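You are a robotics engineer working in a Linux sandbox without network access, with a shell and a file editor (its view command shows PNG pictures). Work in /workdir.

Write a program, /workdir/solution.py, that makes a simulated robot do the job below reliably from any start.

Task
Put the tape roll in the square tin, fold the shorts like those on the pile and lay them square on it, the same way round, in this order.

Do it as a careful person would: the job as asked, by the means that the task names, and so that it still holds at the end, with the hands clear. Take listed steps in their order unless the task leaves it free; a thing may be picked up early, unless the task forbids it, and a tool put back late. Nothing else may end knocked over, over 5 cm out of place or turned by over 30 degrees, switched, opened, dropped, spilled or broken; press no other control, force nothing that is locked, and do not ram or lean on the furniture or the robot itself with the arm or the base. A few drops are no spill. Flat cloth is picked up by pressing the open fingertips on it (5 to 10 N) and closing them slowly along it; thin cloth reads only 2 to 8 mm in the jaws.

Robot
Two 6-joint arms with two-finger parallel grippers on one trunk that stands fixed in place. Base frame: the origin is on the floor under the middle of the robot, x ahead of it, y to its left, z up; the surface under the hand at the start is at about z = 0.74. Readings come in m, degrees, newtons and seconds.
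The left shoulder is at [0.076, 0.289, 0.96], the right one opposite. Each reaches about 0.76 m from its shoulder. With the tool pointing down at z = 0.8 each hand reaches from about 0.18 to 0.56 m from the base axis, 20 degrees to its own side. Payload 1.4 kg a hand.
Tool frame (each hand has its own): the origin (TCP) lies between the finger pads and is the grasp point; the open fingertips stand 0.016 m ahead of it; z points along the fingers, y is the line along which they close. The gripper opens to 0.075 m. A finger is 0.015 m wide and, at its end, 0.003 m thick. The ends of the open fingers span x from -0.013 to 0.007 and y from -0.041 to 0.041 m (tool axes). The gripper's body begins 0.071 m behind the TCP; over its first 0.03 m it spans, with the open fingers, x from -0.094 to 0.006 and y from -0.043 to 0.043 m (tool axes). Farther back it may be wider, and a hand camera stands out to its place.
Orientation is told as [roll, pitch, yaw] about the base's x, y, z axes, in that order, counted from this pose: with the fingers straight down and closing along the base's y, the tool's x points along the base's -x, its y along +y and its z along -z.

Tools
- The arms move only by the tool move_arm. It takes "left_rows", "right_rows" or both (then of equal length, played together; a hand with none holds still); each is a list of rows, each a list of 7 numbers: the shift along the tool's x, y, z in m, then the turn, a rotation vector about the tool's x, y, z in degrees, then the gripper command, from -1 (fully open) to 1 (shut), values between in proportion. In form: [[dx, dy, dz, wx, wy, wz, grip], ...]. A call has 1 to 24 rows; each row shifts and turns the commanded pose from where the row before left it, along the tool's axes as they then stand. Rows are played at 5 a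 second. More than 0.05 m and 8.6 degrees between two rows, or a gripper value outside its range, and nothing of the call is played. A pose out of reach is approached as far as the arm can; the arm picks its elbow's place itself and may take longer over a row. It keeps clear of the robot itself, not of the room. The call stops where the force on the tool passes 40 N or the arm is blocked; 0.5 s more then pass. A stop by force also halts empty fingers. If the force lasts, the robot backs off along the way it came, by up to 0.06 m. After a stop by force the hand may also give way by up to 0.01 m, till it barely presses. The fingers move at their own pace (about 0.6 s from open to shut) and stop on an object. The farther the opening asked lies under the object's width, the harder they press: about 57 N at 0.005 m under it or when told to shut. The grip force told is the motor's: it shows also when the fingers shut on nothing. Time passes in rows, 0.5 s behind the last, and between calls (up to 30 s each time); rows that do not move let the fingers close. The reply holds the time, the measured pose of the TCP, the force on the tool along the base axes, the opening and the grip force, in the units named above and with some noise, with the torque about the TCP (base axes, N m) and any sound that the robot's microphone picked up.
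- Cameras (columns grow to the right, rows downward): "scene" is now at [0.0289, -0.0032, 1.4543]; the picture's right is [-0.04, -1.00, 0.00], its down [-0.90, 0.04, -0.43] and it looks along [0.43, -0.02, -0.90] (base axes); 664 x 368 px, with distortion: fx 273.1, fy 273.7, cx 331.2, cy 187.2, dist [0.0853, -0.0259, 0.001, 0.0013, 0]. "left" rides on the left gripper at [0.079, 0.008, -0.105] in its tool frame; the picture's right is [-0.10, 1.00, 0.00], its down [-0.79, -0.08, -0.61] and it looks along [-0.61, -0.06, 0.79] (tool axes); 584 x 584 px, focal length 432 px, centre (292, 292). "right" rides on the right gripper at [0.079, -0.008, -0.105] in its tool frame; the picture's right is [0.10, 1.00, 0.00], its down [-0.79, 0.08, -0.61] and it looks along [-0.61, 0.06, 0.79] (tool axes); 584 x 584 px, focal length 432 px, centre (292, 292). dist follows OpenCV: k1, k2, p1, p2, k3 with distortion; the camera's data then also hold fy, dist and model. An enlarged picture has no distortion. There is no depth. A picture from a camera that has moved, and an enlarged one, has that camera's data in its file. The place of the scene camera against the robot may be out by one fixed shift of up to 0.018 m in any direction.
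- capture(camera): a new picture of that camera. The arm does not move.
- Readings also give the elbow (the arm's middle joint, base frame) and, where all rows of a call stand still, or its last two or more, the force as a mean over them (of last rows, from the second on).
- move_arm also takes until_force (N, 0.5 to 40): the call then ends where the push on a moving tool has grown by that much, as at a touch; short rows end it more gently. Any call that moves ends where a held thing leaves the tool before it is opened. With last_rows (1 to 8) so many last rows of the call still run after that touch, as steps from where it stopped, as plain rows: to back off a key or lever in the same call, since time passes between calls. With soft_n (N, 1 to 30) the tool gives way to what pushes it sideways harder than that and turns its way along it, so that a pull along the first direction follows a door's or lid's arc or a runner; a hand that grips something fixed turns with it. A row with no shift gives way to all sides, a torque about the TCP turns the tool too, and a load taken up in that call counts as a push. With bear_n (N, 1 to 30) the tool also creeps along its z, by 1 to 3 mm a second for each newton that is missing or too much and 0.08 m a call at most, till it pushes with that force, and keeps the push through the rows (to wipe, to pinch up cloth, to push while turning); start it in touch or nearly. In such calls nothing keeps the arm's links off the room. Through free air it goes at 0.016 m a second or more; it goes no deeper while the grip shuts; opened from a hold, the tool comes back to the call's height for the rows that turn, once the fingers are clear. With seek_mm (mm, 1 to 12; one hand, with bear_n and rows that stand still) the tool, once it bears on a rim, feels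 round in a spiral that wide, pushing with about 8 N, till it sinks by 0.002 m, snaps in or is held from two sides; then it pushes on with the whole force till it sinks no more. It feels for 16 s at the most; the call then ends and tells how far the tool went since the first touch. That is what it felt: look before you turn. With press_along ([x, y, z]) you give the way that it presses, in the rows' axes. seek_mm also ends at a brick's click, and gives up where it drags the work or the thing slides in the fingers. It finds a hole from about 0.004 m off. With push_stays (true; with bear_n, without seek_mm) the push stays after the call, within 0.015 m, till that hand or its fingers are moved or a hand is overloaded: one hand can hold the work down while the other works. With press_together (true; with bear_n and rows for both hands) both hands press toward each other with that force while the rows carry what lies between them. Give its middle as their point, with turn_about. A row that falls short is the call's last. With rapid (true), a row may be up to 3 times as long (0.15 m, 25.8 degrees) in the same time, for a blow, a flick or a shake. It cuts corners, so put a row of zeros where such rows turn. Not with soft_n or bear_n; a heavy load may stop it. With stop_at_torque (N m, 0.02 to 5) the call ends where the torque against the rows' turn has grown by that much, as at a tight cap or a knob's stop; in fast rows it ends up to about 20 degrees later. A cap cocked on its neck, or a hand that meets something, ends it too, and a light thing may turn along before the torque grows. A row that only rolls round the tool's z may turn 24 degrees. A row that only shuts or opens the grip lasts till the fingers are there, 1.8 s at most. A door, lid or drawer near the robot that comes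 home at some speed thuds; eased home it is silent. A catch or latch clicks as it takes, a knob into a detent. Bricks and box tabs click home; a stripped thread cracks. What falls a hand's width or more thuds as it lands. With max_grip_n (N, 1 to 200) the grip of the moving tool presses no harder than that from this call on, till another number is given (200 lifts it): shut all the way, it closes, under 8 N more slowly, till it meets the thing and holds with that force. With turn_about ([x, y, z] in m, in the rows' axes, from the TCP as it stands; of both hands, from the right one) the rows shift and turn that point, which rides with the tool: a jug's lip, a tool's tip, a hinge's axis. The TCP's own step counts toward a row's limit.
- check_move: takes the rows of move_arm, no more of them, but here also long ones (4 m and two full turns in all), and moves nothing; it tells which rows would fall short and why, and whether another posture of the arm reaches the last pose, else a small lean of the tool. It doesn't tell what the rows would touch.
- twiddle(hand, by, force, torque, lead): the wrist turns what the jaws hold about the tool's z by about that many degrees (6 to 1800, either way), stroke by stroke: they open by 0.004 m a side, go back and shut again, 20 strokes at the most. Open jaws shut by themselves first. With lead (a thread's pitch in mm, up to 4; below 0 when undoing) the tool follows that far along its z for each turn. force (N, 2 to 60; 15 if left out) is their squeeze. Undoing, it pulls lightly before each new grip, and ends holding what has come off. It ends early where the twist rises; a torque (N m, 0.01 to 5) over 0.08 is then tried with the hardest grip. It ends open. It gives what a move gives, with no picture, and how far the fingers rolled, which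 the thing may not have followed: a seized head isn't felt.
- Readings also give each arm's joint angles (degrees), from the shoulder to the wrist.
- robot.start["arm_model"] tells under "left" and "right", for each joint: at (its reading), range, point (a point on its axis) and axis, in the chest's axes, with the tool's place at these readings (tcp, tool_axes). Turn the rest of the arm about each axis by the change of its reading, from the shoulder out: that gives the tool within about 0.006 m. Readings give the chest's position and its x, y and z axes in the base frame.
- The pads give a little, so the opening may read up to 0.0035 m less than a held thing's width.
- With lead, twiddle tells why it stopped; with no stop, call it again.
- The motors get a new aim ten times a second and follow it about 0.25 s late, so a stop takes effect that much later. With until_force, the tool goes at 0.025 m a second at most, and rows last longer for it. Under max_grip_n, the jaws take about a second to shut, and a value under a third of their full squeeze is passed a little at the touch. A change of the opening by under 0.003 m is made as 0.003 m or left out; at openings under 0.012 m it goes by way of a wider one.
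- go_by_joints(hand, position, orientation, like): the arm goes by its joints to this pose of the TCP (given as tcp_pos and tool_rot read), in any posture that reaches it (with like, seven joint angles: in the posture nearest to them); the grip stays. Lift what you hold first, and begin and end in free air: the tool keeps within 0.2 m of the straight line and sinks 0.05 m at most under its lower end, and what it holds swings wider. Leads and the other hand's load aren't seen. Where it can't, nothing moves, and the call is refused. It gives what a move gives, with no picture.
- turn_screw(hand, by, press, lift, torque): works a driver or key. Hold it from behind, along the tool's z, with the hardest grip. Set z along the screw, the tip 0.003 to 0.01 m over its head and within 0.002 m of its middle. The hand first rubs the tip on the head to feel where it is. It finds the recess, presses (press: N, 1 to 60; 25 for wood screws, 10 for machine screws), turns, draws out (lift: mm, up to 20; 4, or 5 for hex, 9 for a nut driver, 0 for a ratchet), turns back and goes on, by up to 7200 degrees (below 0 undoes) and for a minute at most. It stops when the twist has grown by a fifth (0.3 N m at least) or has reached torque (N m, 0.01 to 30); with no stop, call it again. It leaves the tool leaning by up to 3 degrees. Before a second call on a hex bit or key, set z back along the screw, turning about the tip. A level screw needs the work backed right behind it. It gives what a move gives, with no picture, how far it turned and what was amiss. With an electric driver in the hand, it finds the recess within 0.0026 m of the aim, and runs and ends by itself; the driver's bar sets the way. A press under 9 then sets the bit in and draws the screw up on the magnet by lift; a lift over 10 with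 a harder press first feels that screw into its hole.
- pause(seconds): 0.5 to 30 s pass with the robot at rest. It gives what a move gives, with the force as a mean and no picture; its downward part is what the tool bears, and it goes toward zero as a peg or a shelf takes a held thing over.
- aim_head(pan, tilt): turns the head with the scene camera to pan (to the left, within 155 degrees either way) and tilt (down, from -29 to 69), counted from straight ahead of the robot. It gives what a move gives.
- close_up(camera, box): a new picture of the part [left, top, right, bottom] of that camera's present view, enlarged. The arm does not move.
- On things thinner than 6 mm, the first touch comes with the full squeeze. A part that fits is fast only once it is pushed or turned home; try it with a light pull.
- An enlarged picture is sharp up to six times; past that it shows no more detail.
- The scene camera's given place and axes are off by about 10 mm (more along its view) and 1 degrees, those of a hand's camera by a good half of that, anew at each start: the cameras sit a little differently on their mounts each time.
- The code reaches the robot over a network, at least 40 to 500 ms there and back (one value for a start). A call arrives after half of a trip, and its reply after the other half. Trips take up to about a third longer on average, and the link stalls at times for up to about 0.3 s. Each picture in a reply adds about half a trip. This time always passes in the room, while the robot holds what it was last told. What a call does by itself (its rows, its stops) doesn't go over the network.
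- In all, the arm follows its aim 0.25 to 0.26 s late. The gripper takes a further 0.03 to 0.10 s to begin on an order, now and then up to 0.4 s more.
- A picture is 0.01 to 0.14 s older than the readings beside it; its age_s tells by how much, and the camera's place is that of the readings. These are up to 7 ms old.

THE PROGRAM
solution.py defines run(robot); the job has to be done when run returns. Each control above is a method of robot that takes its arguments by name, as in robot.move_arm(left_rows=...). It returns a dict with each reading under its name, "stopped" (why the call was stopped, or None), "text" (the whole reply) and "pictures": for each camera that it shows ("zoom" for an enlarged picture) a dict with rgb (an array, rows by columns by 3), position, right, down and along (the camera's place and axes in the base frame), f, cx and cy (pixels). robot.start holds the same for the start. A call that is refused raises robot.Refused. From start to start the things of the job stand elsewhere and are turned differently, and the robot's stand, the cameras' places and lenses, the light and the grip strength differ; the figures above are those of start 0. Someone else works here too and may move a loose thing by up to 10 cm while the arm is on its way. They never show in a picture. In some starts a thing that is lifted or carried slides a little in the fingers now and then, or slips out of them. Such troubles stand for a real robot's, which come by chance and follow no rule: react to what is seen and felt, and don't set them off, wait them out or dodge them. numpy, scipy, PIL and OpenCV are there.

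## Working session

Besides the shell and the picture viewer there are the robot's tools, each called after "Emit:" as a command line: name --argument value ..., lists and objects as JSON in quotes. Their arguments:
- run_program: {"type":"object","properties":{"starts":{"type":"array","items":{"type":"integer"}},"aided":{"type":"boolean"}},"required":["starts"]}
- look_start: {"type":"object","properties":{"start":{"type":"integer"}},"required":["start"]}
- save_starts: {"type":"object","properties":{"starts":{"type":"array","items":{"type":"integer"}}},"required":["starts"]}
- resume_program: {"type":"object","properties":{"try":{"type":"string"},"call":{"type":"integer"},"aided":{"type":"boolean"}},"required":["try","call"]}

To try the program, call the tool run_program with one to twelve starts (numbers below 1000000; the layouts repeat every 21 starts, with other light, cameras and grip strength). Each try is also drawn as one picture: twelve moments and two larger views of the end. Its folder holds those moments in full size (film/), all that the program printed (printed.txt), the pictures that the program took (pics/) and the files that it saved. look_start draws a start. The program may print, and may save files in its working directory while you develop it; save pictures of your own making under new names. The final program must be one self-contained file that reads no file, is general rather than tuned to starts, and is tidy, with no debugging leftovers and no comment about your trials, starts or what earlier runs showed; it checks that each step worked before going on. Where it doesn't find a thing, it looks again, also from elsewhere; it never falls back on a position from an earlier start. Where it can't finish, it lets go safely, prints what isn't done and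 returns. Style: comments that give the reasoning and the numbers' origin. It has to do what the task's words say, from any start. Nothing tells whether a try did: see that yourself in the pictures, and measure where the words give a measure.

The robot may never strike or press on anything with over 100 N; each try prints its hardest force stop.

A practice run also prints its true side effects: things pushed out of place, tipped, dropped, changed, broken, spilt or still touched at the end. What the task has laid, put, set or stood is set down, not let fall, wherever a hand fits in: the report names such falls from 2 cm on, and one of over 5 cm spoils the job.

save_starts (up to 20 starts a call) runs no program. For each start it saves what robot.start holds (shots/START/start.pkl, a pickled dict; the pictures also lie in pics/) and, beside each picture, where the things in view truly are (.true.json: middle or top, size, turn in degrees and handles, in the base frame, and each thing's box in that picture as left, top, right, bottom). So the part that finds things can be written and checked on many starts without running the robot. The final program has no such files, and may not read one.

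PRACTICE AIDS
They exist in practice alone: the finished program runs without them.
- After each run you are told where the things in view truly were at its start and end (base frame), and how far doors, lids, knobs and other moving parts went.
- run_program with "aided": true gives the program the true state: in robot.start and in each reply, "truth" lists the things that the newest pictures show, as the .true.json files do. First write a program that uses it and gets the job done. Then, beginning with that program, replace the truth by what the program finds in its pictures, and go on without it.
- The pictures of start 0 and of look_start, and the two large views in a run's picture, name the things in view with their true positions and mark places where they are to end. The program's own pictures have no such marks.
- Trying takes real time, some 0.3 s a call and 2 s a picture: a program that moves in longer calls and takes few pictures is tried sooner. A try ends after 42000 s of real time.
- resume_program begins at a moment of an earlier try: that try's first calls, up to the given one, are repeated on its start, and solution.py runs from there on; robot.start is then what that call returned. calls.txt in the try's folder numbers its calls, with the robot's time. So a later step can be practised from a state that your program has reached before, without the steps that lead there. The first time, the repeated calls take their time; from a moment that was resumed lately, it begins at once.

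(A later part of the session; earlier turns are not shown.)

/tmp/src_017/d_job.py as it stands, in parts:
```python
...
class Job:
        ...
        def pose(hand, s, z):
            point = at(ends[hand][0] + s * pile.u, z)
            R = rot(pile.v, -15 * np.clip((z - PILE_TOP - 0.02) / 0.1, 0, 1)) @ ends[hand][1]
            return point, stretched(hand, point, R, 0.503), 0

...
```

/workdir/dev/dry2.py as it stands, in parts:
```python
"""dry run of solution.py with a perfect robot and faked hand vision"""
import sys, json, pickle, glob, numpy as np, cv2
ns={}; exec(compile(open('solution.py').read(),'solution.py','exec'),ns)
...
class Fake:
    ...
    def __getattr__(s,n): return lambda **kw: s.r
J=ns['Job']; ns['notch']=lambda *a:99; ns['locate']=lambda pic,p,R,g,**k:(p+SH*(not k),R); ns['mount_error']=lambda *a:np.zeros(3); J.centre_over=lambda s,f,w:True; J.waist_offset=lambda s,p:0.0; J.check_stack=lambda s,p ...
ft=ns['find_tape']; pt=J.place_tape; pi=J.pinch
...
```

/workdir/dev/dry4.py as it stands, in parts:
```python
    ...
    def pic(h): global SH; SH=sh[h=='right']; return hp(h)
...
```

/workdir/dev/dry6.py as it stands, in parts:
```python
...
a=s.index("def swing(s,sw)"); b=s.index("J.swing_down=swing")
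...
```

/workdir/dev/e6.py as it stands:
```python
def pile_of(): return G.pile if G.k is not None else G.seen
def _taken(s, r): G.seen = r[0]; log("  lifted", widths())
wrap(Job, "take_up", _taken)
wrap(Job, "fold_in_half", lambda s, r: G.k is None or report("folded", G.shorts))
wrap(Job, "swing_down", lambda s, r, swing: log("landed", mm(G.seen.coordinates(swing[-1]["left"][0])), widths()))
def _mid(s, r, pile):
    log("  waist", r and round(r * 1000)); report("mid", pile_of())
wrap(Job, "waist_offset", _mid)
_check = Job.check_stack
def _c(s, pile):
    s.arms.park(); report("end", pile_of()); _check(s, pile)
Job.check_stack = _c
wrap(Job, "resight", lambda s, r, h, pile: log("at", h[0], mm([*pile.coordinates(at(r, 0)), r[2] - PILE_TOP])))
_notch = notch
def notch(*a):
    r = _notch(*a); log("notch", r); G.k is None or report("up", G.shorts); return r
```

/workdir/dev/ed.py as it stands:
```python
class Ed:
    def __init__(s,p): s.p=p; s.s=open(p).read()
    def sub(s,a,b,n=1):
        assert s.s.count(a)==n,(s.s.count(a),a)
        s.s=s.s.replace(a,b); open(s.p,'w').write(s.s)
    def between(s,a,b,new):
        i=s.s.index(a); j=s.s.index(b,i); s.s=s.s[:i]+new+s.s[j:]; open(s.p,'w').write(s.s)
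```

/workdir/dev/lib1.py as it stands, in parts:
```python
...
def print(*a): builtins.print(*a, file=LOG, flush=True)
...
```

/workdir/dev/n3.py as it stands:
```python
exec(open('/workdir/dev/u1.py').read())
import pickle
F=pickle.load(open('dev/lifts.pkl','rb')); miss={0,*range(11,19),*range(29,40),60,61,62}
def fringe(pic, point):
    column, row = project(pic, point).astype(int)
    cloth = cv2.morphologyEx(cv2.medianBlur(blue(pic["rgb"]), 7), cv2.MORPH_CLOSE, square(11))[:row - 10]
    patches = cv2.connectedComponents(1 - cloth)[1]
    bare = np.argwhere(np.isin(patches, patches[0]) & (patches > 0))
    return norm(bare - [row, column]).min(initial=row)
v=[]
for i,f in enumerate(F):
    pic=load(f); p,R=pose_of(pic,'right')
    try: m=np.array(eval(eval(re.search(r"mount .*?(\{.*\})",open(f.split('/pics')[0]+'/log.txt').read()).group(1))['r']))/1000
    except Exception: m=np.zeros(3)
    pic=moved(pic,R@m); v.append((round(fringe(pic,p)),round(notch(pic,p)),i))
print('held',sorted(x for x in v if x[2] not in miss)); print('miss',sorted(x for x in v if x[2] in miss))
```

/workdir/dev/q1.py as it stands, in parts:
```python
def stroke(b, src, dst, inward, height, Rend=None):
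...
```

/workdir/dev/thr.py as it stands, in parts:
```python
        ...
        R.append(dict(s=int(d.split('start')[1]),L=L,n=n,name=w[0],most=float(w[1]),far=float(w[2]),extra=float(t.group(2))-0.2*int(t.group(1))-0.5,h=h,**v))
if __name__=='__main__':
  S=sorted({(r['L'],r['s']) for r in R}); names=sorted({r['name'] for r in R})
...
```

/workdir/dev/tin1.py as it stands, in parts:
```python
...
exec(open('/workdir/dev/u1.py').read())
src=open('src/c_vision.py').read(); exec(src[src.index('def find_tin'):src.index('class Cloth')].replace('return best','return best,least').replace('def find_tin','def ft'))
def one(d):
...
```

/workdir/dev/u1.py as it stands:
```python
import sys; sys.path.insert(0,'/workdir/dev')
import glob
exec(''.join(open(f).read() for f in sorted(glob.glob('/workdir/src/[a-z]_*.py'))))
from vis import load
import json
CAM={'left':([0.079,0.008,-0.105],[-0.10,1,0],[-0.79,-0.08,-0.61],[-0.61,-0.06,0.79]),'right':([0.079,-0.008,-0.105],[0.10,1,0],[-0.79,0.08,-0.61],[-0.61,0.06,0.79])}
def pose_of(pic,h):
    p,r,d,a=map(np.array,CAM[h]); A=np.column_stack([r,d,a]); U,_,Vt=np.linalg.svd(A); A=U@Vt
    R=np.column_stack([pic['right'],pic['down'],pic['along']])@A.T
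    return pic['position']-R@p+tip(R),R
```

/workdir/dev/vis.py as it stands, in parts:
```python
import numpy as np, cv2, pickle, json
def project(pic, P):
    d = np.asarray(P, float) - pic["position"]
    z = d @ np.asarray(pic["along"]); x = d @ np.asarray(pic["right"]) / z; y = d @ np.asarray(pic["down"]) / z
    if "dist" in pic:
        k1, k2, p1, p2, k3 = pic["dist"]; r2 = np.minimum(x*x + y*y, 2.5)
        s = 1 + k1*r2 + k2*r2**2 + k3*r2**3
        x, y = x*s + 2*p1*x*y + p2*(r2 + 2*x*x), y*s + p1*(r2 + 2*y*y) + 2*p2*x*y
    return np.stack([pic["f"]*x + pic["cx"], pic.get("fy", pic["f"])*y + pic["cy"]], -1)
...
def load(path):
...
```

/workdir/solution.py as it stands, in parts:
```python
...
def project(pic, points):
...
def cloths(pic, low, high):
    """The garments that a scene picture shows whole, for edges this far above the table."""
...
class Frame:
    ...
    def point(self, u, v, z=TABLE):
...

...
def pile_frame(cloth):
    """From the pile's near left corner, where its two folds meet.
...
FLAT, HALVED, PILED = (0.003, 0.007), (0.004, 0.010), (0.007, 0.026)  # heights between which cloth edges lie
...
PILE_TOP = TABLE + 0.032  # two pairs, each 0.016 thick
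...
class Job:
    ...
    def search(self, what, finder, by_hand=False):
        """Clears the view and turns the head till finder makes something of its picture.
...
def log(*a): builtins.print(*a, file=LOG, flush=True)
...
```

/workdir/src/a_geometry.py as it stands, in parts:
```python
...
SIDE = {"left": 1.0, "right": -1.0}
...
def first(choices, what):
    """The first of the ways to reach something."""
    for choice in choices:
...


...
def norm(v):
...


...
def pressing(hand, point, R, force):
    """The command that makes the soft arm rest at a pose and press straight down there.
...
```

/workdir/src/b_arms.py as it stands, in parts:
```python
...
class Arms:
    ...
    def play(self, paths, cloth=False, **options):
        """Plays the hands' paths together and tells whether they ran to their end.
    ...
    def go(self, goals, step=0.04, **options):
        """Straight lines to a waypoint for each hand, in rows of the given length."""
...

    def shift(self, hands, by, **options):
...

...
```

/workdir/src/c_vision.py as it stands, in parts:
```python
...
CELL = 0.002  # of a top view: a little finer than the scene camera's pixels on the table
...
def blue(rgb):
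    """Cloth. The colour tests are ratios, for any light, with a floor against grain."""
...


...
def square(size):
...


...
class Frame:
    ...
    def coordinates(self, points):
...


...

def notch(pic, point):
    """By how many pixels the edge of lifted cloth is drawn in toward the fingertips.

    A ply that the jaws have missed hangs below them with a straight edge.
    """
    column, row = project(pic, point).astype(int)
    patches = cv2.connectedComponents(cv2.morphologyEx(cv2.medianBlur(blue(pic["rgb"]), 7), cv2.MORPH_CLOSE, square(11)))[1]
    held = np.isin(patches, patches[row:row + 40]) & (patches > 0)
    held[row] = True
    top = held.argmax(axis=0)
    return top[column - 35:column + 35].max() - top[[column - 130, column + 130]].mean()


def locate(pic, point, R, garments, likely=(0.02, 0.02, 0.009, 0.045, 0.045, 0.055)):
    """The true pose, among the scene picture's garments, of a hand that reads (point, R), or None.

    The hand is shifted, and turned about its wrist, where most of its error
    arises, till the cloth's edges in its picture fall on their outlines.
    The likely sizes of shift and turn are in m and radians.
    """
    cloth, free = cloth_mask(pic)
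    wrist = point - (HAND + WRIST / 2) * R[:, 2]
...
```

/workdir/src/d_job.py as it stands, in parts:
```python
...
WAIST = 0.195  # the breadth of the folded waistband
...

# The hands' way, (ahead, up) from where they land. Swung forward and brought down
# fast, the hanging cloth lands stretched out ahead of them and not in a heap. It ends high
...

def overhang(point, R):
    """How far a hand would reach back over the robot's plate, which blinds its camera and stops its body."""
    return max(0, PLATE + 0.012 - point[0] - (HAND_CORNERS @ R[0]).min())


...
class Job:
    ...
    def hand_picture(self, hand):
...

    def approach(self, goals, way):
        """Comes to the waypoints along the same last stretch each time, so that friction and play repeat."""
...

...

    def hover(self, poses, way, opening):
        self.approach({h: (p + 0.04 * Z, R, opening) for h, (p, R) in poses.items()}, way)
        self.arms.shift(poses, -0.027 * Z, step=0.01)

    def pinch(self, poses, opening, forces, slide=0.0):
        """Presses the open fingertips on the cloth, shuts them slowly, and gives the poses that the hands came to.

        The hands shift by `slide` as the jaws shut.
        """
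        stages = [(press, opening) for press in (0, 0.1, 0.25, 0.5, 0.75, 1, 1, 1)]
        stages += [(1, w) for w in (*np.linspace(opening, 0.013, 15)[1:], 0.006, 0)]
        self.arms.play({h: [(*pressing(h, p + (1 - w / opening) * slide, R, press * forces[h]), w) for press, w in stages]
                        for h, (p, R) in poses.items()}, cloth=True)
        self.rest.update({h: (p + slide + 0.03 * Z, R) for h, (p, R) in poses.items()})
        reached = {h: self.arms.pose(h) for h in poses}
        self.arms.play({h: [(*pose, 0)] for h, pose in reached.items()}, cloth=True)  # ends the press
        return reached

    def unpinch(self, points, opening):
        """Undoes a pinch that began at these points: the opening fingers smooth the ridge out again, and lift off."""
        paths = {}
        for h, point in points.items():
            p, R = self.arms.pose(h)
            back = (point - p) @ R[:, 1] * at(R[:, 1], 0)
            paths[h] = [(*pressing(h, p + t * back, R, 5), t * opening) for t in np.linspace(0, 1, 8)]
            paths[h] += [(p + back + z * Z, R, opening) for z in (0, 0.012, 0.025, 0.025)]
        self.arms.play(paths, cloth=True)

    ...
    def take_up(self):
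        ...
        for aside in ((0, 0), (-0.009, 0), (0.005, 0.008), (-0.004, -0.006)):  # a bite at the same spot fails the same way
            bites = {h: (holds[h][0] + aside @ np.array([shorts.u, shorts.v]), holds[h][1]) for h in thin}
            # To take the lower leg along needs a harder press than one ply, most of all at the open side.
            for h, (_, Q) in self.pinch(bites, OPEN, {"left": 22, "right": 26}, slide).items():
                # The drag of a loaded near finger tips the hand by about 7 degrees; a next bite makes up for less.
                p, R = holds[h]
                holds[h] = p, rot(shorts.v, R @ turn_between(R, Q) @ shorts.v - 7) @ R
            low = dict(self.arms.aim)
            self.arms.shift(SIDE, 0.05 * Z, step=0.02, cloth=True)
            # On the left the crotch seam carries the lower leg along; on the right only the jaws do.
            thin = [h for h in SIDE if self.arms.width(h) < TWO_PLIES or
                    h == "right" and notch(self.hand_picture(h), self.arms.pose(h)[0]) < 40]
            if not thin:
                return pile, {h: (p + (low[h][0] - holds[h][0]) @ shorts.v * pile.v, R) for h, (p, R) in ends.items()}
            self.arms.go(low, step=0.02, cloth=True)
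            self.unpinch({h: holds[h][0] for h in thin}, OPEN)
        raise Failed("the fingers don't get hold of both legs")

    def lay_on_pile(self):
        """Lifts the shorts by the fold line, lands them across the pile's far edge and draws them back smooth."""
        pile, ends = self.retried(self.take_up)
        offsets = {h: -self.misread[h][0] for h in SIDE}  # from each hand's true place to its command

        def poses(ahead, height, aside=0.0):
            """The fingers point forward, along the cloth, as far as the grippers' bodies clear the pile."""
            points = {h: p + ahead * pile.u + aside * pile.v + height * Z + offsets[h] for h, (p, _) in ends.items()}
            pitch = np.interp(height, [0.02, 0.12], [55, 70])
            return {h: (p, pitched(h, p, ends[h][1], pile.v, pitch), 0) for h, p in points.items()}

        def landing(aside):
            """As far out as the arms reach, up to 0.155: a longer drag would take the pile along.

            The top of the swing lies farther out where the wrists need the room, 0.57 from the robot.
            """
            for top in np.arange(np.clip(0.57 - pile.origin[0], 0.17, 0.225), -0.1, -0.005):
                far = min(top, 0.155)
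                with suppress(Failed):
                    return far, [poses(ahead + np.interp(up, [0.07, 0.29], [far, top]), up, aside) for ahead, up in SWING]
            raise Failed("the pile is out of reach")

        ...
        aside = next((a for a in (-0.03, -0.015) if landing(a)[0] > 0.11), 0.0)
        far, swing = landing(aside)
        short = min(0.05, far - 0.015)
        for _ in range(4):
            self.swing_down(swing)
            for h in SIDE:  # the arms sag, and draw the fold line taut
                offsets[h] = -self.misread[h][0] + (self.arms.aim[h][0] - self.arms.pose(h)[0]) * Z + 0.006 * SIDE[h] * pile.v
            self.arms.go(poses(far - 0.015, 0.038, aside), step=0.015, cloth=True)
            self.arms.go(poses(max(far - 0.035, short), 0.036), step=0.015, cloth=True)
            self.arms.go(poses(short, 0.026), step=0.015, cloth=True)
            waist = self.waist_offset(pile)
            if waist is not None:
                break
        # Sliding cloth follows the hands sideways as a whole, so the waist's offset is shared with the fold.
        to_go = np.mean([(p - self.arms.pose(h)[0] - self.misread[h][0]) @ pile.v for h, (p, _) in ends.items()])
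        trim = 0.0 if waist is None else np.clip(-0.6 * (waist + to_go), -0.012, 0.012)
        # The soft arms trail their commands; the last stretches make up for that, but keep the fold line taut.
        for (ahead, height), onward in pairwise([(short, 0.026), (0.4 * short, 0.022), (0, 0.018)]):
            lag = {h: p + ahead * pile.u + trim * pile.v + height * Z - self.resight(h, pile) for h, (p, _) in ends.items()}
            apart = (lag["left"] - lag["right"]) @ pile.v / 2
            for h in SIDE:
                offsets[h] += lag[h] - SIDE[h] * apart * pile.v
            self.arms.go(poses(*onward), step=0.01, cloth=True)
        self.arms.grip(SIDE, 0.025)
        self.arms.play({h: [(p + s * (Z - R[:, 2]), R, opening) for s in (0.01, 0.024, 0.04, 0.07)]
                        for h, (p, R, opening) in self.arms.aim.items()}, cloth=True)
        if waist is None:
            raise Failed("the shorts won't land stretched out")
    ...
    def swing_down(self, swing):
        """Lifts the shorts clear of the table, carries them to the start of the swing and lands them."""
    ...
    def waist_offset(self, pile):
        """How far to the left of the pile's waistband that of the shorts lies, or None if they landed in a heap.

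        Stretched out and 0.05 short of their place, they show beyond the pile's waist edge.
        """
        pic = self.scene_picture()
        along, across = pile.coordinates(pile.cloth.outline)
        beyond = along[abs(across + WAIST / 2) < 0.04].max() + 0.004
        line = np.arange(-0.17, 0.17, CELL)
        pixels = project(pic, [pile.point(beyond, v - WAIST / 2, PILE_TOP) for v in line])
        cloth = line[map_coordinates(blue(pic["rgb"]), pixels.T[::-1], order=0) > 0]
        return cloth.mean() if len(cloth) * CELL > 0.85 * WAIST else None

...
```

View /workdir/m1.png

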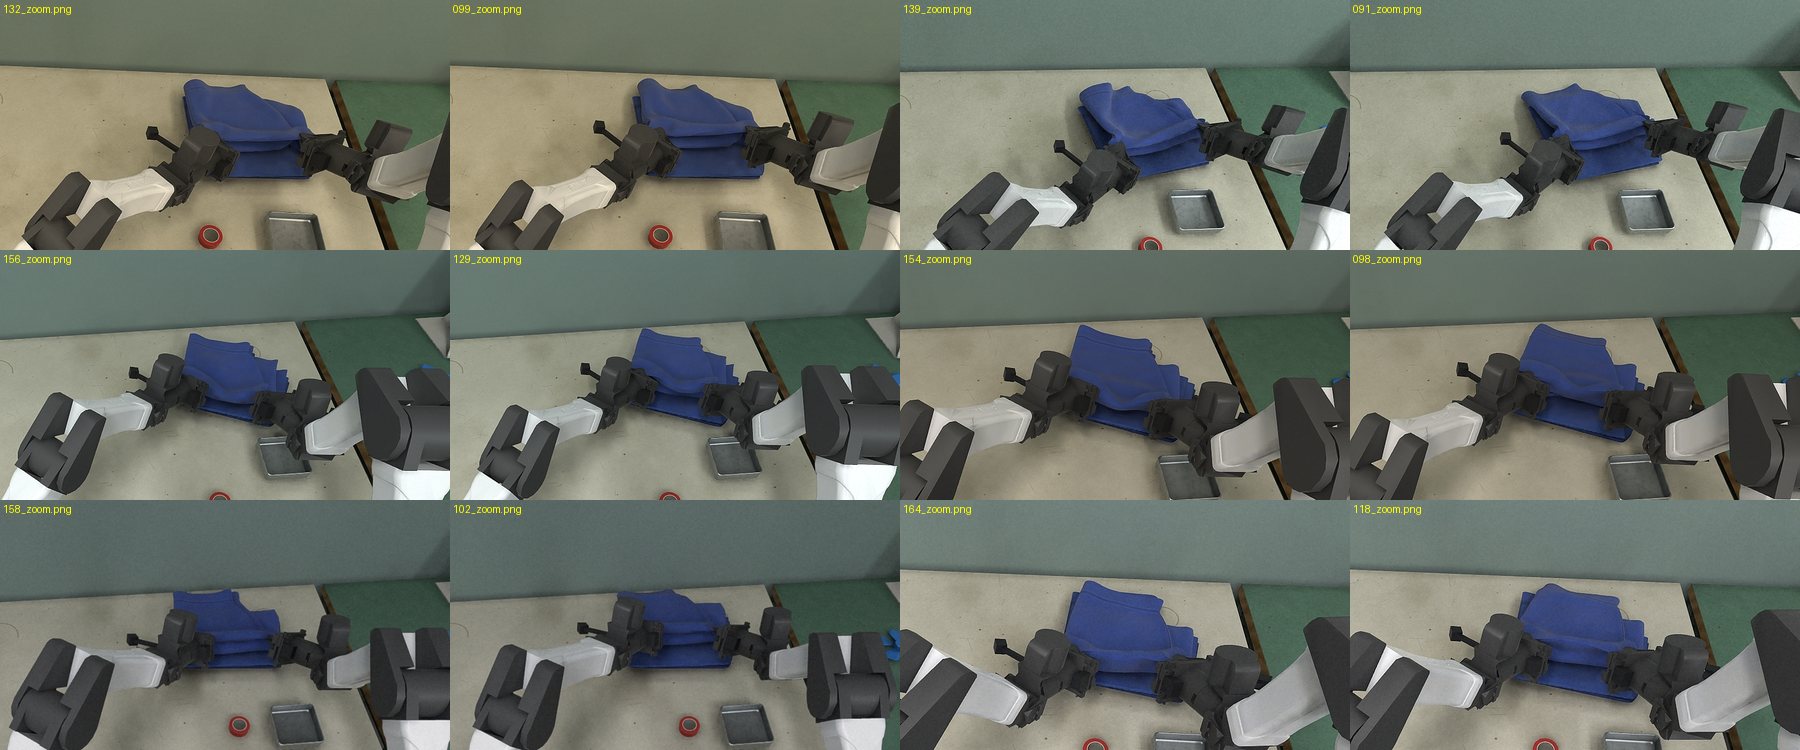

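```bash
cd /workdir && cat > dev/w1.py <<'E'
exec(open('/workdir/dev/u1.py').read())
sys.argv=['','033']
from thr import R as RR
PILES=eval(re.search(r'\nPILES = (.*)',open('solution.py').read()).group(1))
def seam(pic,pile):
    U,V=np.meshgrid(np.arange(0.08,0.34,0.001),np.arange(-0.16,-0.03,0.002),indexing='ij')
    best=[]
    b=np.log(np.float32(pic['rgb'][...,2])+10)
    for sl in np.arange(-0.3,0.31,0.05):
        P=pile.point(0,0,PILE_TOP+0.016)+(U+sl*(V+0.095))[...,None]*pile.u+V[...,None]*pile.v
        im=map_coordinates(b,np.moveaxis(project(pic,P),-1,0)[::-1],order=1)
        im=cv2.GaussianBlur(im,(0,0),2,sigmaY=1)
        d=cv2.morphologyEx(im,cv2.MORPH_BLACKHAT,np.ones((15,1)))
        best.append(np.median(cv2.dilate(d,np.ones((5,1))),axis=1))
        if abs(sl)<1e-6: keep=im
    return np.max(best,0),keep
if __name__=='__main__':
  rng=np.random.default_rng(0); Q=[r for r in RR if r['s']!=195]; w=lambda r:(r['N'][0]+r['WL'][0])/2
  Q.sort(key=w); Q=Q[:24:2]+Q[24:120:8]; ims=[]
  for r in Q:
    z=sorted(glob.glob(f'runs/033_start{r["s"]}/pics/*zoom.png'))[1:][r['n']]; x,y,a=PILES[r['L']]
    sc=sorted(glob.glob(f'runs/033_start{r["s"]}/pics/*scene.png'))[-1]
    pile=pile_frame(min(cloths(load(sc),*PILED),key=lambda c:c.area)); pr,im=seam(load(z),pile)
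    im=cv2.resize(np.uint8(np.clip(128+200*(im-np.median(im)),0,255))[::-1,::-1],(130,260)); im=cv2.cvtColor(np.hstack([im,np.full((260,80),255,np.uint8)]),8)
    cv2.polylines(im,[np.c_[130+pr*200,259-np.arange(260)].astype(np.int32)],False,(0,0,255)); cv2.putText(im,f"{r['s']} {w(r):.0f}",(2,14),0,0.5,(0,0,255)); ims.append(im)
  cv2.imwrite('m1.png',np.vstack([np.hstack(ims[i:i+8]) for i in range(0,24,8)]))
E
python dev/w1.py; python - <<'E'
import sys; sys.argv=['','033']; sys.path.insert(0,'dev')
from thr import *
for s in sorted({r['s'] for r in R}): print(s,[round(-r['HL'][1]) for r in R if r['s']==s][:10])
E
grep -h folded runs/033*/log.txt | cut -c1-110
```

```text
172 [27, 27, 27, 26, 27, 26, 26, 26, 26, 26]
174 [23, 24, 22, 24, 24, 24, 24, 23, 22, 23]
180 [29, 28, 29, 29, 29, 30, 29, 29, 27, 29]
187 [27, 27, 26, 27, 26, 26, 26, 26, 26, 26]
189 [24, 25, 26, 25, 26, 26, 25, 25, 25, 25]
193 [26, 28, 26, 26, 25, 26, 26, 26, 27, 26]
195 [27, 25, 26, 25, 26, 24, 24, 24, 24, 24]
197 [23, 23, 22, 20, 20, 21, 20, 20, 19, 22]
201 [27, 27, 28, 28, 28, 27, 28, 27, 28, 28]
208 [27, 27, 27, 28, 27, 28, 27, 26, 26, 26]
222 [29, 28, 28, 28, 27, 28, 27, 26, 27, 29]
folded HL(0.9,-29.9,2.2) HR(0.1,-31.8,0.2) WR(48.0,-19.6,0.5) WL(46.7,-16.5,1.3) N(47.5,-0.1,1.7) top 0.778 0.
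folded HL(2.7,-31.0,2.5) HR(0.1,-31.8,0.4) WR(48.0,-19.8,0.5) WL(48.5,-15.9,1.1) N(47.7,0.2,0.4) top 0.768 0.5
folded HL(0.9,-30.7,1.8) HR(0.4,-31.7,0.2) WR(47.7,-19.1,0.6) WL(47.4,-17.0,1.6) N(47.4,0.3,0.9) top 0.768 0.5
folded HL(-0.3,-31.7,1.9) HR(0.2,-31.8,0.1) WR(48.0,-19.5,0.4) WL(46.5,-19.6,1.3) N(47.3,-1.3,2.5) top 0.771 0
folded HL(2.8,-33.2,2.3) HR(0.2,-32.0,0.2) WR(48.0,-19.4,0.5) WL(48.1,-17.7,1.0) N(47.2,-0.1,1.8) top 0.772 0.
folded HL(0.4,-30.6,2.1) HR(0.4,-31.7,0.2) WR(47.7,-19.1,0.6) WL(46.7,-18.1,1.5) N(47.3,-0.1,1.7) top 0.771 0.
folded HL(1.8,-31.5,1.7) HR(0.2,-32.0,0.2) WR(48.0,-19.7,0.5) WL(48.4,-16.3,1.2) N(47.7,0.2,0.5) top 0.767 0.5
folded HL(0.1,-29.0,2.7) HR(0.3,-31.8,0.2) WR(47.9,-19.4,0.6) WL(47.0,-17.7,1.6) N(47.5,0.0,1.2) top 0.769 0.5
folded HL(-0.2,-31.3,1.6) HR(0.4,-31.8,0.2) WR(47.7,-19.3,0.5) WL(46.9,-18.8,1.6) N(47.3,-0.5,2.0) top 0.771 0
folded HL(1.0,-30.5,2.0) HR(0.4,-31.7,0.2) WR(47.7,-19.3,0.6) WL(47.4,-17.2,1.5) N(47.5,0.2,1.1) top 0.769 0.5
folded HL(0.5,-30.1,1.5) HR(0.1,-31.8,0.3) WR(48.0,-19.8,0.5) WL(47.8,-17.2,1.6) N(47.9,0.1,0.7) top 0.767 0.5
folded HL(1.6,-30.0,2.4) HR(0.4,-31.7,0.2) WR(47.7,-19.2,0.6) WL(47.8,-16.5,1.5) N(47.5,0.4,0.5) top 0.768 0.5
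```

View /workdir/m1.png

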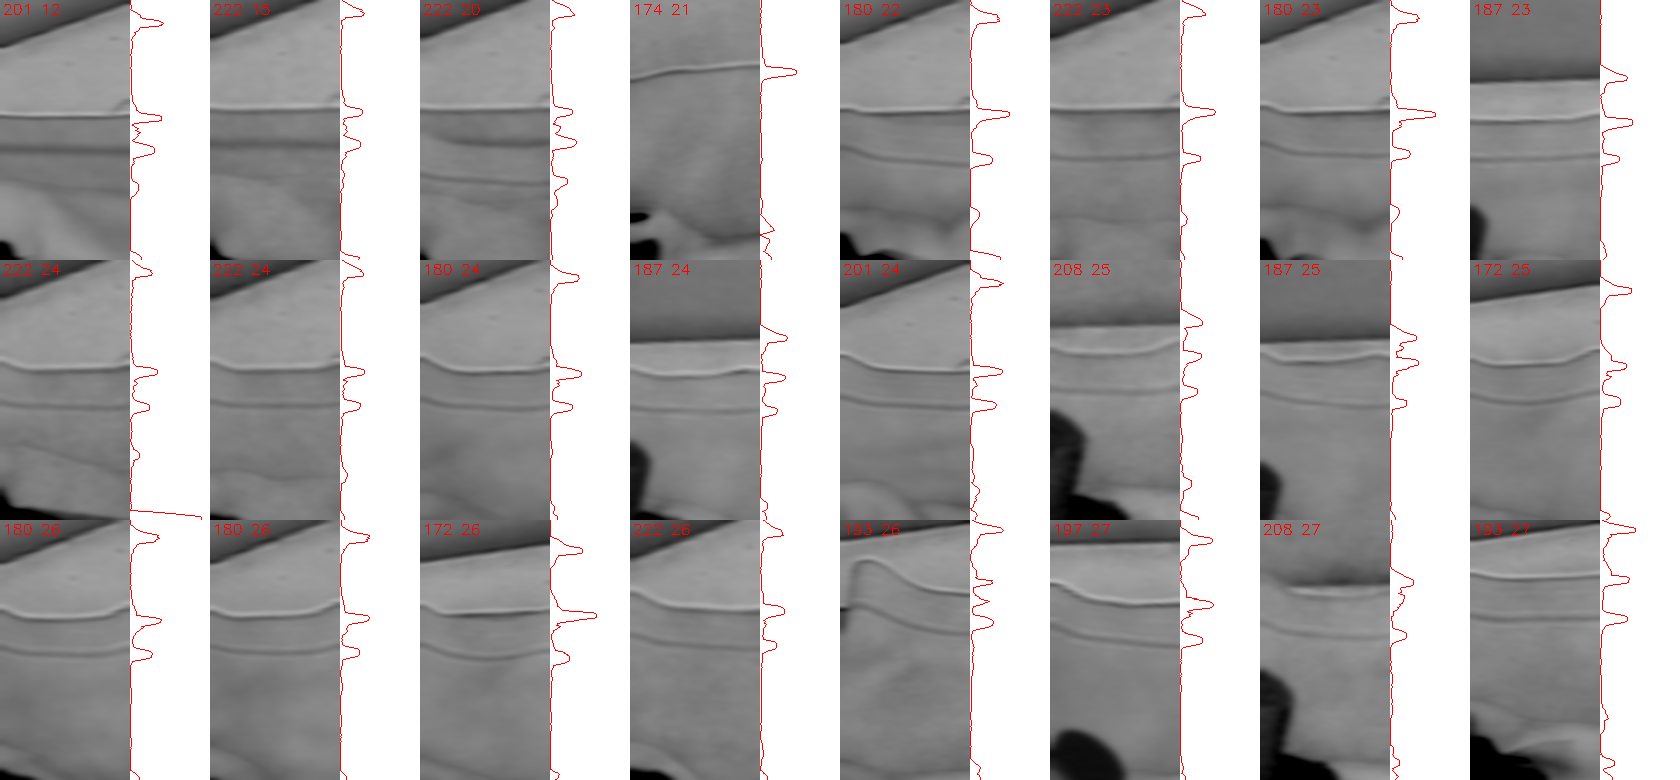

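```bash
cd /workdir && cat > dev/w2.py <<'E'
exec(open('/workdir/dev/u1.py').read())
sys.argv=['','033']
from thr import R as RR
T={}; P={}
for r in RR:
    if r['s']==195: continue
    d=f'runs/033_start{r["s"]}/pics/'
    z=sorted(glob.glob(d+'*zoom.png'))[1:][r['n']]
    if d not in P: P[d]=pile_frame(min(cloths(load(sorted(glob.glob(d+'*scene.png'))[-1]),*PILED),key=lambda c:c.area))
    pile=P[d]; pic=load(z); B=blue(pic["rgb"])
    along, across = pile.coordinates(pile.cloth.outline); out=[]
    for m in (0.0,0.004):
        beyond = along[abs(across + WAIST / 2) < 0.04].max() + m
        line = np.arange(-0.17, 0.17, CELL)
        pixels = project(pic, [pile.point(beyond, v - WAIST / 2, PILE_TOP) for v in line])
        cloth = line[map_coordinates(B, pixels.T[::-1], order=0) > 0]; out.append(len(cloth)*CELL/WAIST)
    T.setdefault(round((r['N'][0]+r['WR'][0])/2),[]).append(out)
for k in sorted(T): a=np.array(T[k]); print(k,len(a),np.percentile(a[:,0],[0,20,50,100]).round(2),np.percentile(a[:,1],[0,20,50,100]).round(2))
E
python dev/w2.py; cat dev/dry6.py | cut -c1-220
```

```text
11 2 [0. 0. 0. 0.] [0. 0. 0. 0.]
14 1 [0. 0. 0. 0.] [0. 0. 0. 0.]
15 1 [0. 0. 0. 0.] [0. 0. 0. 0.]
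17 1 [1.02 1.02 1.02 1.02] [0.95 0.95 0.95 0.95]
18 2 [0.32 0.32 0.32 0.33] [0.16 0.17 0.17 0.18]
19 2 [0. 0. 0. 0.] [0. 0. 0. 0.]
20 1 [0. 0. 0. 0.] [0. 0. 0. 0.]
21 3 [0. 0. 0. 0.] [0. 0. 0. 0.]
22 2 [0.   0.19 0.47 0.93] [0.   0.18 0.45 0.89]
23 3 [0.24 0.25 0.27 1.12] [0.06 0.09 0.12 1.12]
24 14 [0.   0.31 0.76 1.11] [0.   0.17 0.47 1.1 ]
25 16 [0.1  0.61 0.94 1.11] [0.01 0.38 0.85 1.09]
26 37 [0.35 0.97 1.01 1.12] [0.28 0.78 0.96 1.11]
27 23 [0.93 0.99 1.01 1.1 ] [0.58 0.99 1.01 1.1 ]
28 37 [0.8  0.98 1.02 1.11] [0.82 0.98 1.02 1.1 ]
29 29 [0.8  0.94 0.98 1.1 ] [0.81 0.95 0.99 1.09]
30 29 [0.87 0.95 0.99 1.13] [0.88 0.94 0.98 1.12]
31 15 [0.92 0.98 1.02 1.09] [0.9  0.95 0.97 1.09]
32 10 [0.99 1.04 1.07 1.12] [0.93 1.01 1.03 1.09]
33 4 [1.09 1.09 1.1  1.12] [1.04 1.04 1.07 1.11]
s=open('dev/dry4.py').read()
a=s.index("def swing(s,sw)"); b=s.index("J.swing_down=swing")
s=s[:a]+'''
tu=J.take_up
def take(s): s.T=tu(s); return s.T
J.take_up=take
def swing(s,sw):
    pile,ends=s.T; out=[]
    for h in ('left','right'):
        R=ends[h][1]; t=R.T@pile.v; tw=lambda Q:'%d/%d'%(np.degrees(np.arcsin(Q@t@pile.u)),np.degrees(np.arcsin((Q@t)[2])))
        out+=[h[0],'lean %d yaw %d'%(round(np.degrees(np.arccos(-R[2,2]))),round(90-abs(ns['heading_of'](R[:,2])-pile.heading))),'top',tw(sw[2][h][1]),'land',tw(sw[-1][h][1])]
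    print('  far %.3f v %.3f'%pile.coordinates(sw[-1]['left'][0]+s.misread['left'][0]),*out); sd(s,sw)
'''+s[b:]
s=s.replace("log=open(d+'/log.txt').read();","log=open(d+'/log.txt').read()\n    if 'folded' not in log: continue\n    pass;").replace("print(d,k);","print(d[-3:],'L%d'%k,end='');")
exec(s)
```

```bash
cd /workdir && python dev/piles.py 033 1 6 0.0013 197 174 189 172 187 193 && cp m0.png m1.png && python dev/piles.py 033 -2 6 0.0013 197 174 189 172 187 193 && python -c "
import cv2,numpy as np
cv2.imwrite('m1.png',np.vstack([cv2.imread('m1.png'),cv2.imread('m0.png')]))"; grep -h "pinch l.* r w" runs/033_start{197,174,189,172,187,193}/log.txt runs/031_start{174,189,172}/log.txt
```

```text
  pinch l w=7.0 d=(10,-4,4) r=[-4  6  1] r w=4.3 d=(14,9,-4) r=[2 6 1]
  pinch l w=3.4 d=(16,-3,8) r=[-4  5  1] r w=4.2 d=(6,0,-4) r=[ 0  7 -1]
  pinch l w=9.0 d=(16,-3,-1) r=[-2  5  1] r w=4.4 d=(7,-5,1) r=[ 0  7 -1]
  pinch l w=7.8 d=(14,-5,5) r=[-2  5  1] r w=5.2 d=(-5,-0,-3) r=[ 1  9 -1]
  pinch l w=8.4 d=(23,-1,4) r=[-2  3  1] r w=6.7 d=(7,5,-12) r=[3 8 1]
  pinch l w=5.3 d=(6,-2,8) r=[-1  7  2] r w=7.6 d=(7,-2,-6) r=[0 7 0]
  pinch l w=7.6 d=(14,-3,8) r=[-4  6  1] F=[ 1 -1 -2  4  0  4] r w=7.0 d=(7,-2,-1) r=[ 0  7 -1] F=[0 1 2 0 5 0]
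  pinch l w=7.6 d=(14,-3,-5) r=[-2  5  1] F=[ 1  3  1 -2  0  1] r w=4.0 d=(-4,1,2) r=[ 2  9 -1] F=[-1  0  2 -3  4  2]
  pinch l w=6.4 d=(10,-7,9) r=[-3  6  2] F=[0 1 1 3 1 2] r w=6.4 d=(7,1,-1) r=[1 7 0] F=[-2  1  2 -3  4 -4]
```

View /workdir/m1.png

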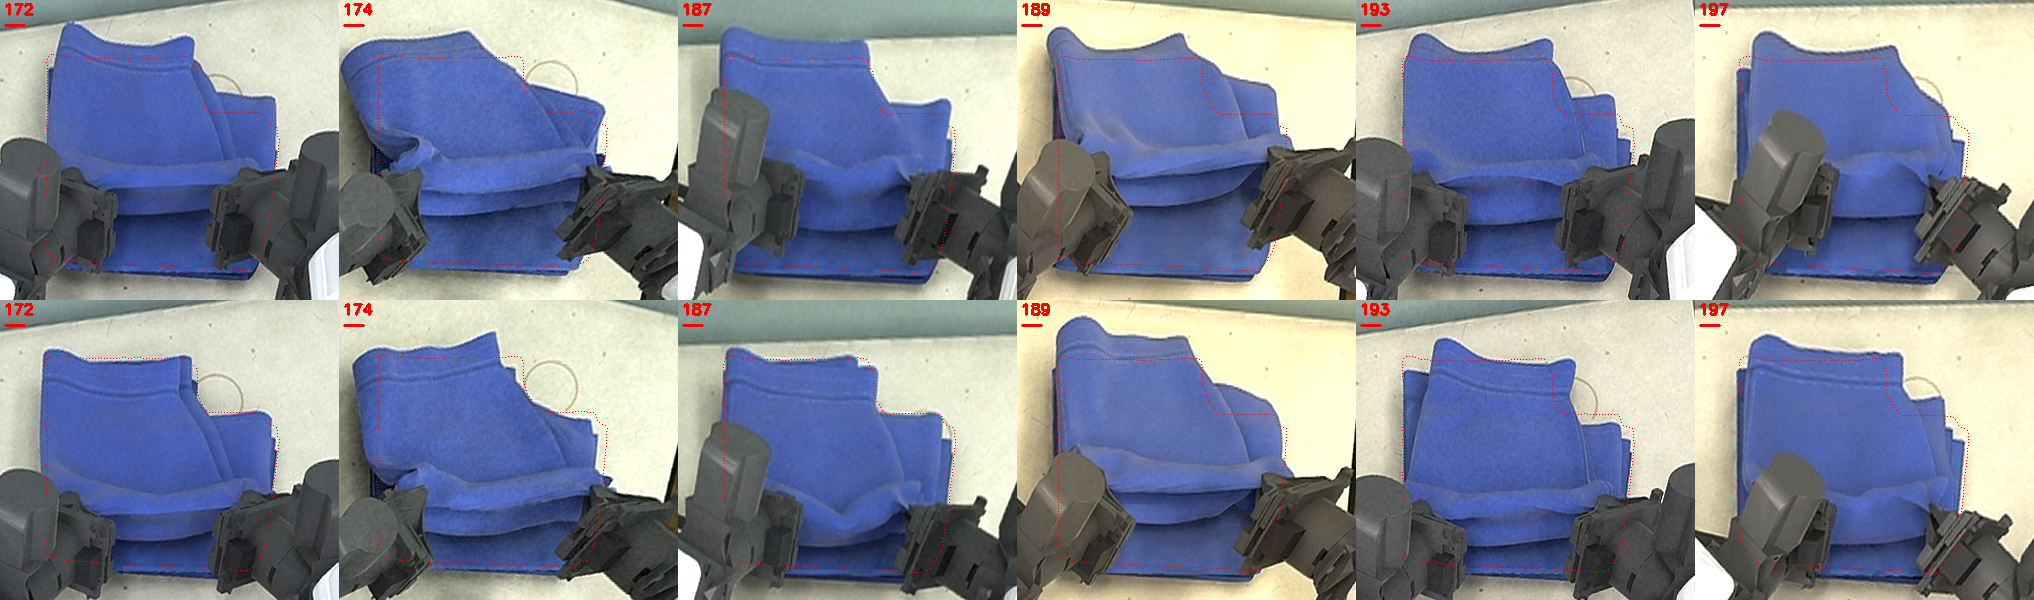

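```bash
cd /workdir && python - <<'E'
exec(open('dev/ed.py').read())
e=Ed('src/c_vision.py')
e.between("def notch(pic, point):","def locate(",'''def fringe(pic, point):
    """How many pixels of cloth show between the lifted fingertips and the bare table.

    A held edge is drawn in to the jaws; a ply that they have missed hangs far below them.
    """
    column, row = project(pic, point).astype(int)
    cloth = cv2.morphologyEx(cv2.medianBlur(blue(pic["rgb"]), 7), cv2.MORPH_CLOSE, square(11))[:row - 10]
    patches = cv2.connectedComponents(1 - cloth)[1]
    bare = np.argwhere(np.isin(patches, patches[0]) & (patches > 0))
    return norm(bare - [row, column]).min(initial=row)


''')
e=Ed('src/d_job.py')
e.between("# The hands' way, (ahead, up)","def overhang",'''# The hands' way, (ahead, up) from where they land, a row for each. The hanging shorts are a pendulum
# of 0.8 s, or four rows: one stroke back and one forward swing them out ahead, and brought down just
# then, they land stretched out. The way ends high enough for the soft arms to sag and overshoot by 0.04.
SWING = [(-0.03, 0.32), (-0.125, 0.3), (-0.22, 0.32), (-0.09, 0.28), (0, 0.32), (0, 0.18), (0, 0.067)]
STROKE = -min(SWING)[0]
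NEAREST = 0.33  # closer to the robot than this, the left wrist would meet the right arm


''')
e.sub("""        stages = [(press, opening) for press in (0, 0.1, 0.25, 0.5, 0.75, 1, 1, 1)]
        stages += [(1, w) for w in (*np.linspace(opening, 0.013, 15)[1:], 0.006, 0)]
        self.arms.play({h: [(*pressing(h, p + (1 - w / opening) * slide, R, press * forces[h]), w) for press, w in stages]
""","""        self.arms.play({h: [(p + z * Z, R, opening) for z in (0.03, 0.02, 0.013)] for h, (p, R) in poses.items()}, cloth=True)
        stages = [(press, opening) for press in (0, 0.1, 0.25, 0.5, 0.75, 1, 1, 1)]
        stages += [(1, w) for w in (*np.linspace(opening, 0.013, 15)[1:], 0.006, 0)]
        self.arms.play({h: [(*pressing(h, p + (1 - w / opening) * slide, R, press * forces[h]), w) for press, w in stages]
""")
e.between("    def hover(self","    def pinch(",'''    def hover(self, poses, way, opening):
        self.approach({h: (p + 0.04 * Z, R, opening) for h, (p, R) in poses.items()}, way)

''')
e.sub("for z in (0, 0.012, 0.025, 0.025)]","for z in (0, 0.012, 0.025, 0.035)]")
e.sub("self.arms.shift(SIDE, 0.05 * Z, step=0.02, cloth=True)","self.arms.shift(SIDE, 0.06 * Z, step=0.025, cloth=True)")
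e.sub("notch(self.hand_picture(h), self.arms.pose(h)[0]) < 40]","fringe(self.hand_picture(h), self.arms.pose(h)[0]) > 95]  # 0.03 at the fingertips")
e.between("        offsets = {h: -self.misread[h][0] for h in SIDE}","        def poses(","""        # From each hand's true place to its command, which also draws the fold line taut.
        offsets = {h: 0.008 * SIDE[h] * pile.v - self.misread[h][0] for h in SIDE}

""")
e.between("        def landing(aside):","            self.arms.go(poses(max(far - 0.035",'''        def swing(far):
            """The swing that lands this far out, if the arms reach it.

            Landing a little to the right and drawing left pulls out the legs' corners.
            """
            scale = min(1, (pile.origin[0] + far - NEAREST) / STROKE)
            with suppress(Failed):
                return [poses(far + scale * ahead, up, -0.22 * far) for ahead, up in SWING]

        # A drag of 0.12 smooths the cloth, and one of over 0.155 would take the pile along. At full stretch
        # the left hand twists the cloth, so the last of the reach is used only for a short drag or a short stroke.
        reach = first(filter(swing, np.arange(0.155, 0, -0.005)), "the pile")
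        far = min(reach, max(np.clip(reach - 0.015, 0.05, 0.12), NEAREST + STROKE - pile.origin[0]))
        short, throw = min(0.05, far - 0.015), swing(far)
        for _ in range(4):
            self.swing_down(throw)
            for h in SIDE:  # the arms sag
                offsets[h][2] = (self.arms.aim[h][0] - self.arms.pose(h)[0] - self.misread[h][0])[2]
            self.arms.go(poses(far - 0.015, 0.038, -0.22 * far), step=0.015, cloth=True)
''')
e.sub("""apart = (lag["left"] - lag["right"]) @ pile.v / 2""","""apart = min(0, (lag["left"] - lag["right"]) @ pile.v / 2)""")
e.sub("max() + 0.004\n","max() + 0.003\n"); e.sub("> 0.85 * WAIST","> 0.8 * WAIST")
e=Ed('dev/e6.py'); e.sub("_notch = notch\ndef notch","_notch = fringe\ndef fringe")
E
sed -i "s/ns\['notch'\]=lambda \*a:99/ns['fringe']=lambda *a:9/" dev/dry2.py dev/drylib.py
cat > dev/dry9.py <<'E'
"""swing summary for each layout"""
exec(open('dev/drylib.py').read())
sd=J.swing_down; tu=J.take_up
def take(s): s.T=tu(s); return s.T
J.take_up=take
def swing(s,sw):
    ma=F.move_arm; pile,ends=s.T; R=ends['left'][1]; t=R.T@pile.v
    def m(**k):
        if k.get('rapid'): print('rows',len(k['left_rows']),end=' ')
        return ma(**k)
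    print('far %.3f'%((sw[-1]['left'][0]+SH-ends['left'][0])@pile.u),'stroke %.3f'%((sw[-1]['left'][0]-sw[2]['left'][0])@pile.u),'twist',[round(np.degrees(np.arcsin(w['left'][1]@t@pile.u))) for w in sw],end=' ')
    F.move_arm=m; sd(s,sw); F.move_arm=ma
J.swing_down=swing
for k in sys.argv[2:] or range(20):
    print(k,end=' '); SH=np.array(eval(sys.argv[1])); ns['find_tape']=ft; F=Fake(int(k)); ns['run'](F); print({str(b[:2]):b[2:] for b in F.bad} or '',{k:v for k,v in F.gaps.items() if v[0]<0.045} or '')
E
python dev/build.py && python dev/dry9.py 0,0,0 && python dev/dry9.py " -0.01,0.015,0" 0 6 9 12 15
```

```text
0 far 0.075 stroke 0.220 twist [9, 0, 0, 0, 17, 8, 14] rows 6  
1 far 0.120 stroke 0.220 twist [0, 0, 0, 0, 4, 0, 0] rows 6  
2 far 0.130 stroke 0.220 twist [0, 0, 0, 0, 0, 0, 0] rows 6  
3 far 0.120 stroke 0.220 twist [0, 0, 0, 0, 2, 0, 0] rows 6  
4 far 0.120 stroke 0.220 twist [1, 0, 0, 0, 3, 0, 1] rows 6  
5 far 0.120 stroke 0.220 twist [0, 0, 0, 0, 0, 0, 0] rows 6  
6 far 0.095 stroke 0.220 twist [19, 8, 6, 8, 23, 17, 25] rows 6  
7 far 0.120 stroke 0.220 twist [5, 0, 0, 0, 10, 2, 5] rows 6  
8 far 0.120 stroke 0.220 twist [0, 0, 0, 0, 3, 0, 0] rows 6  
9 far 0.155 stroke 0.178 twist [2, 0, 0, 0, 4, 0, 0] rows 6  
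10 far 0.120 stroke 0.220 twist [0, 0, 0, 0, 0, 0, 0] rows 6  
11 far 0.120 stroke 0.220 twist [0, 0, 0, 0, 0, 0, 0] rows 6  
12 far 0.050 stroke 0.220 twist [0, 0, 0, 0, -1, 0, 0] rows 6  
13 far 0.120 stroke 0.220 twist [2, 0, 1, 0, 2, 0, 0] rows 6  
14 far 0.120 stroke 0.220 twist [0, 0, 0, 0, 1, 0, 0] rows 6  
15 far 0.132 stroke 0.220 twist [16, 4, 2, 5, 21, 15, 18] rows 6  
16 far 0.135 stroke 0.220 twist [0, 0, 0, 0, 0, 0, 0] rows 6  
17 far 0.120 stroke 0.220 twist [0, 0, 0, 0, 0, 0, 0] rows 6  
18 far 0.120 stroke 0.220 twist [1, 0, 0, 0, 4, 0, 0] rows 6  
19 far 0.095 stroke 0.220 twist [3, 0, 0, 0, 7, 2, 4] rows 6  
0 far 0.055 stroke 0.220 twist [9, 0, 0, 0, 17, 8, 13] rows 6  
6 far 0.075 stroke 0.220 twist [21, 9, 9, 11, 25, 19, 22] rows 6  
9 far 0.155 stroke 0.178 twist [6, 1, 1, 0, 8, 0, 0] rows 6  
12 far 0.050 stroke 0.220 twist [0, 0, 0, 0, 0, 0, 0] rows 6  
15 far 0.125 stroke 0.213 twist [23, 7, 4, 9, 25, 20, 20] rows 6  
```

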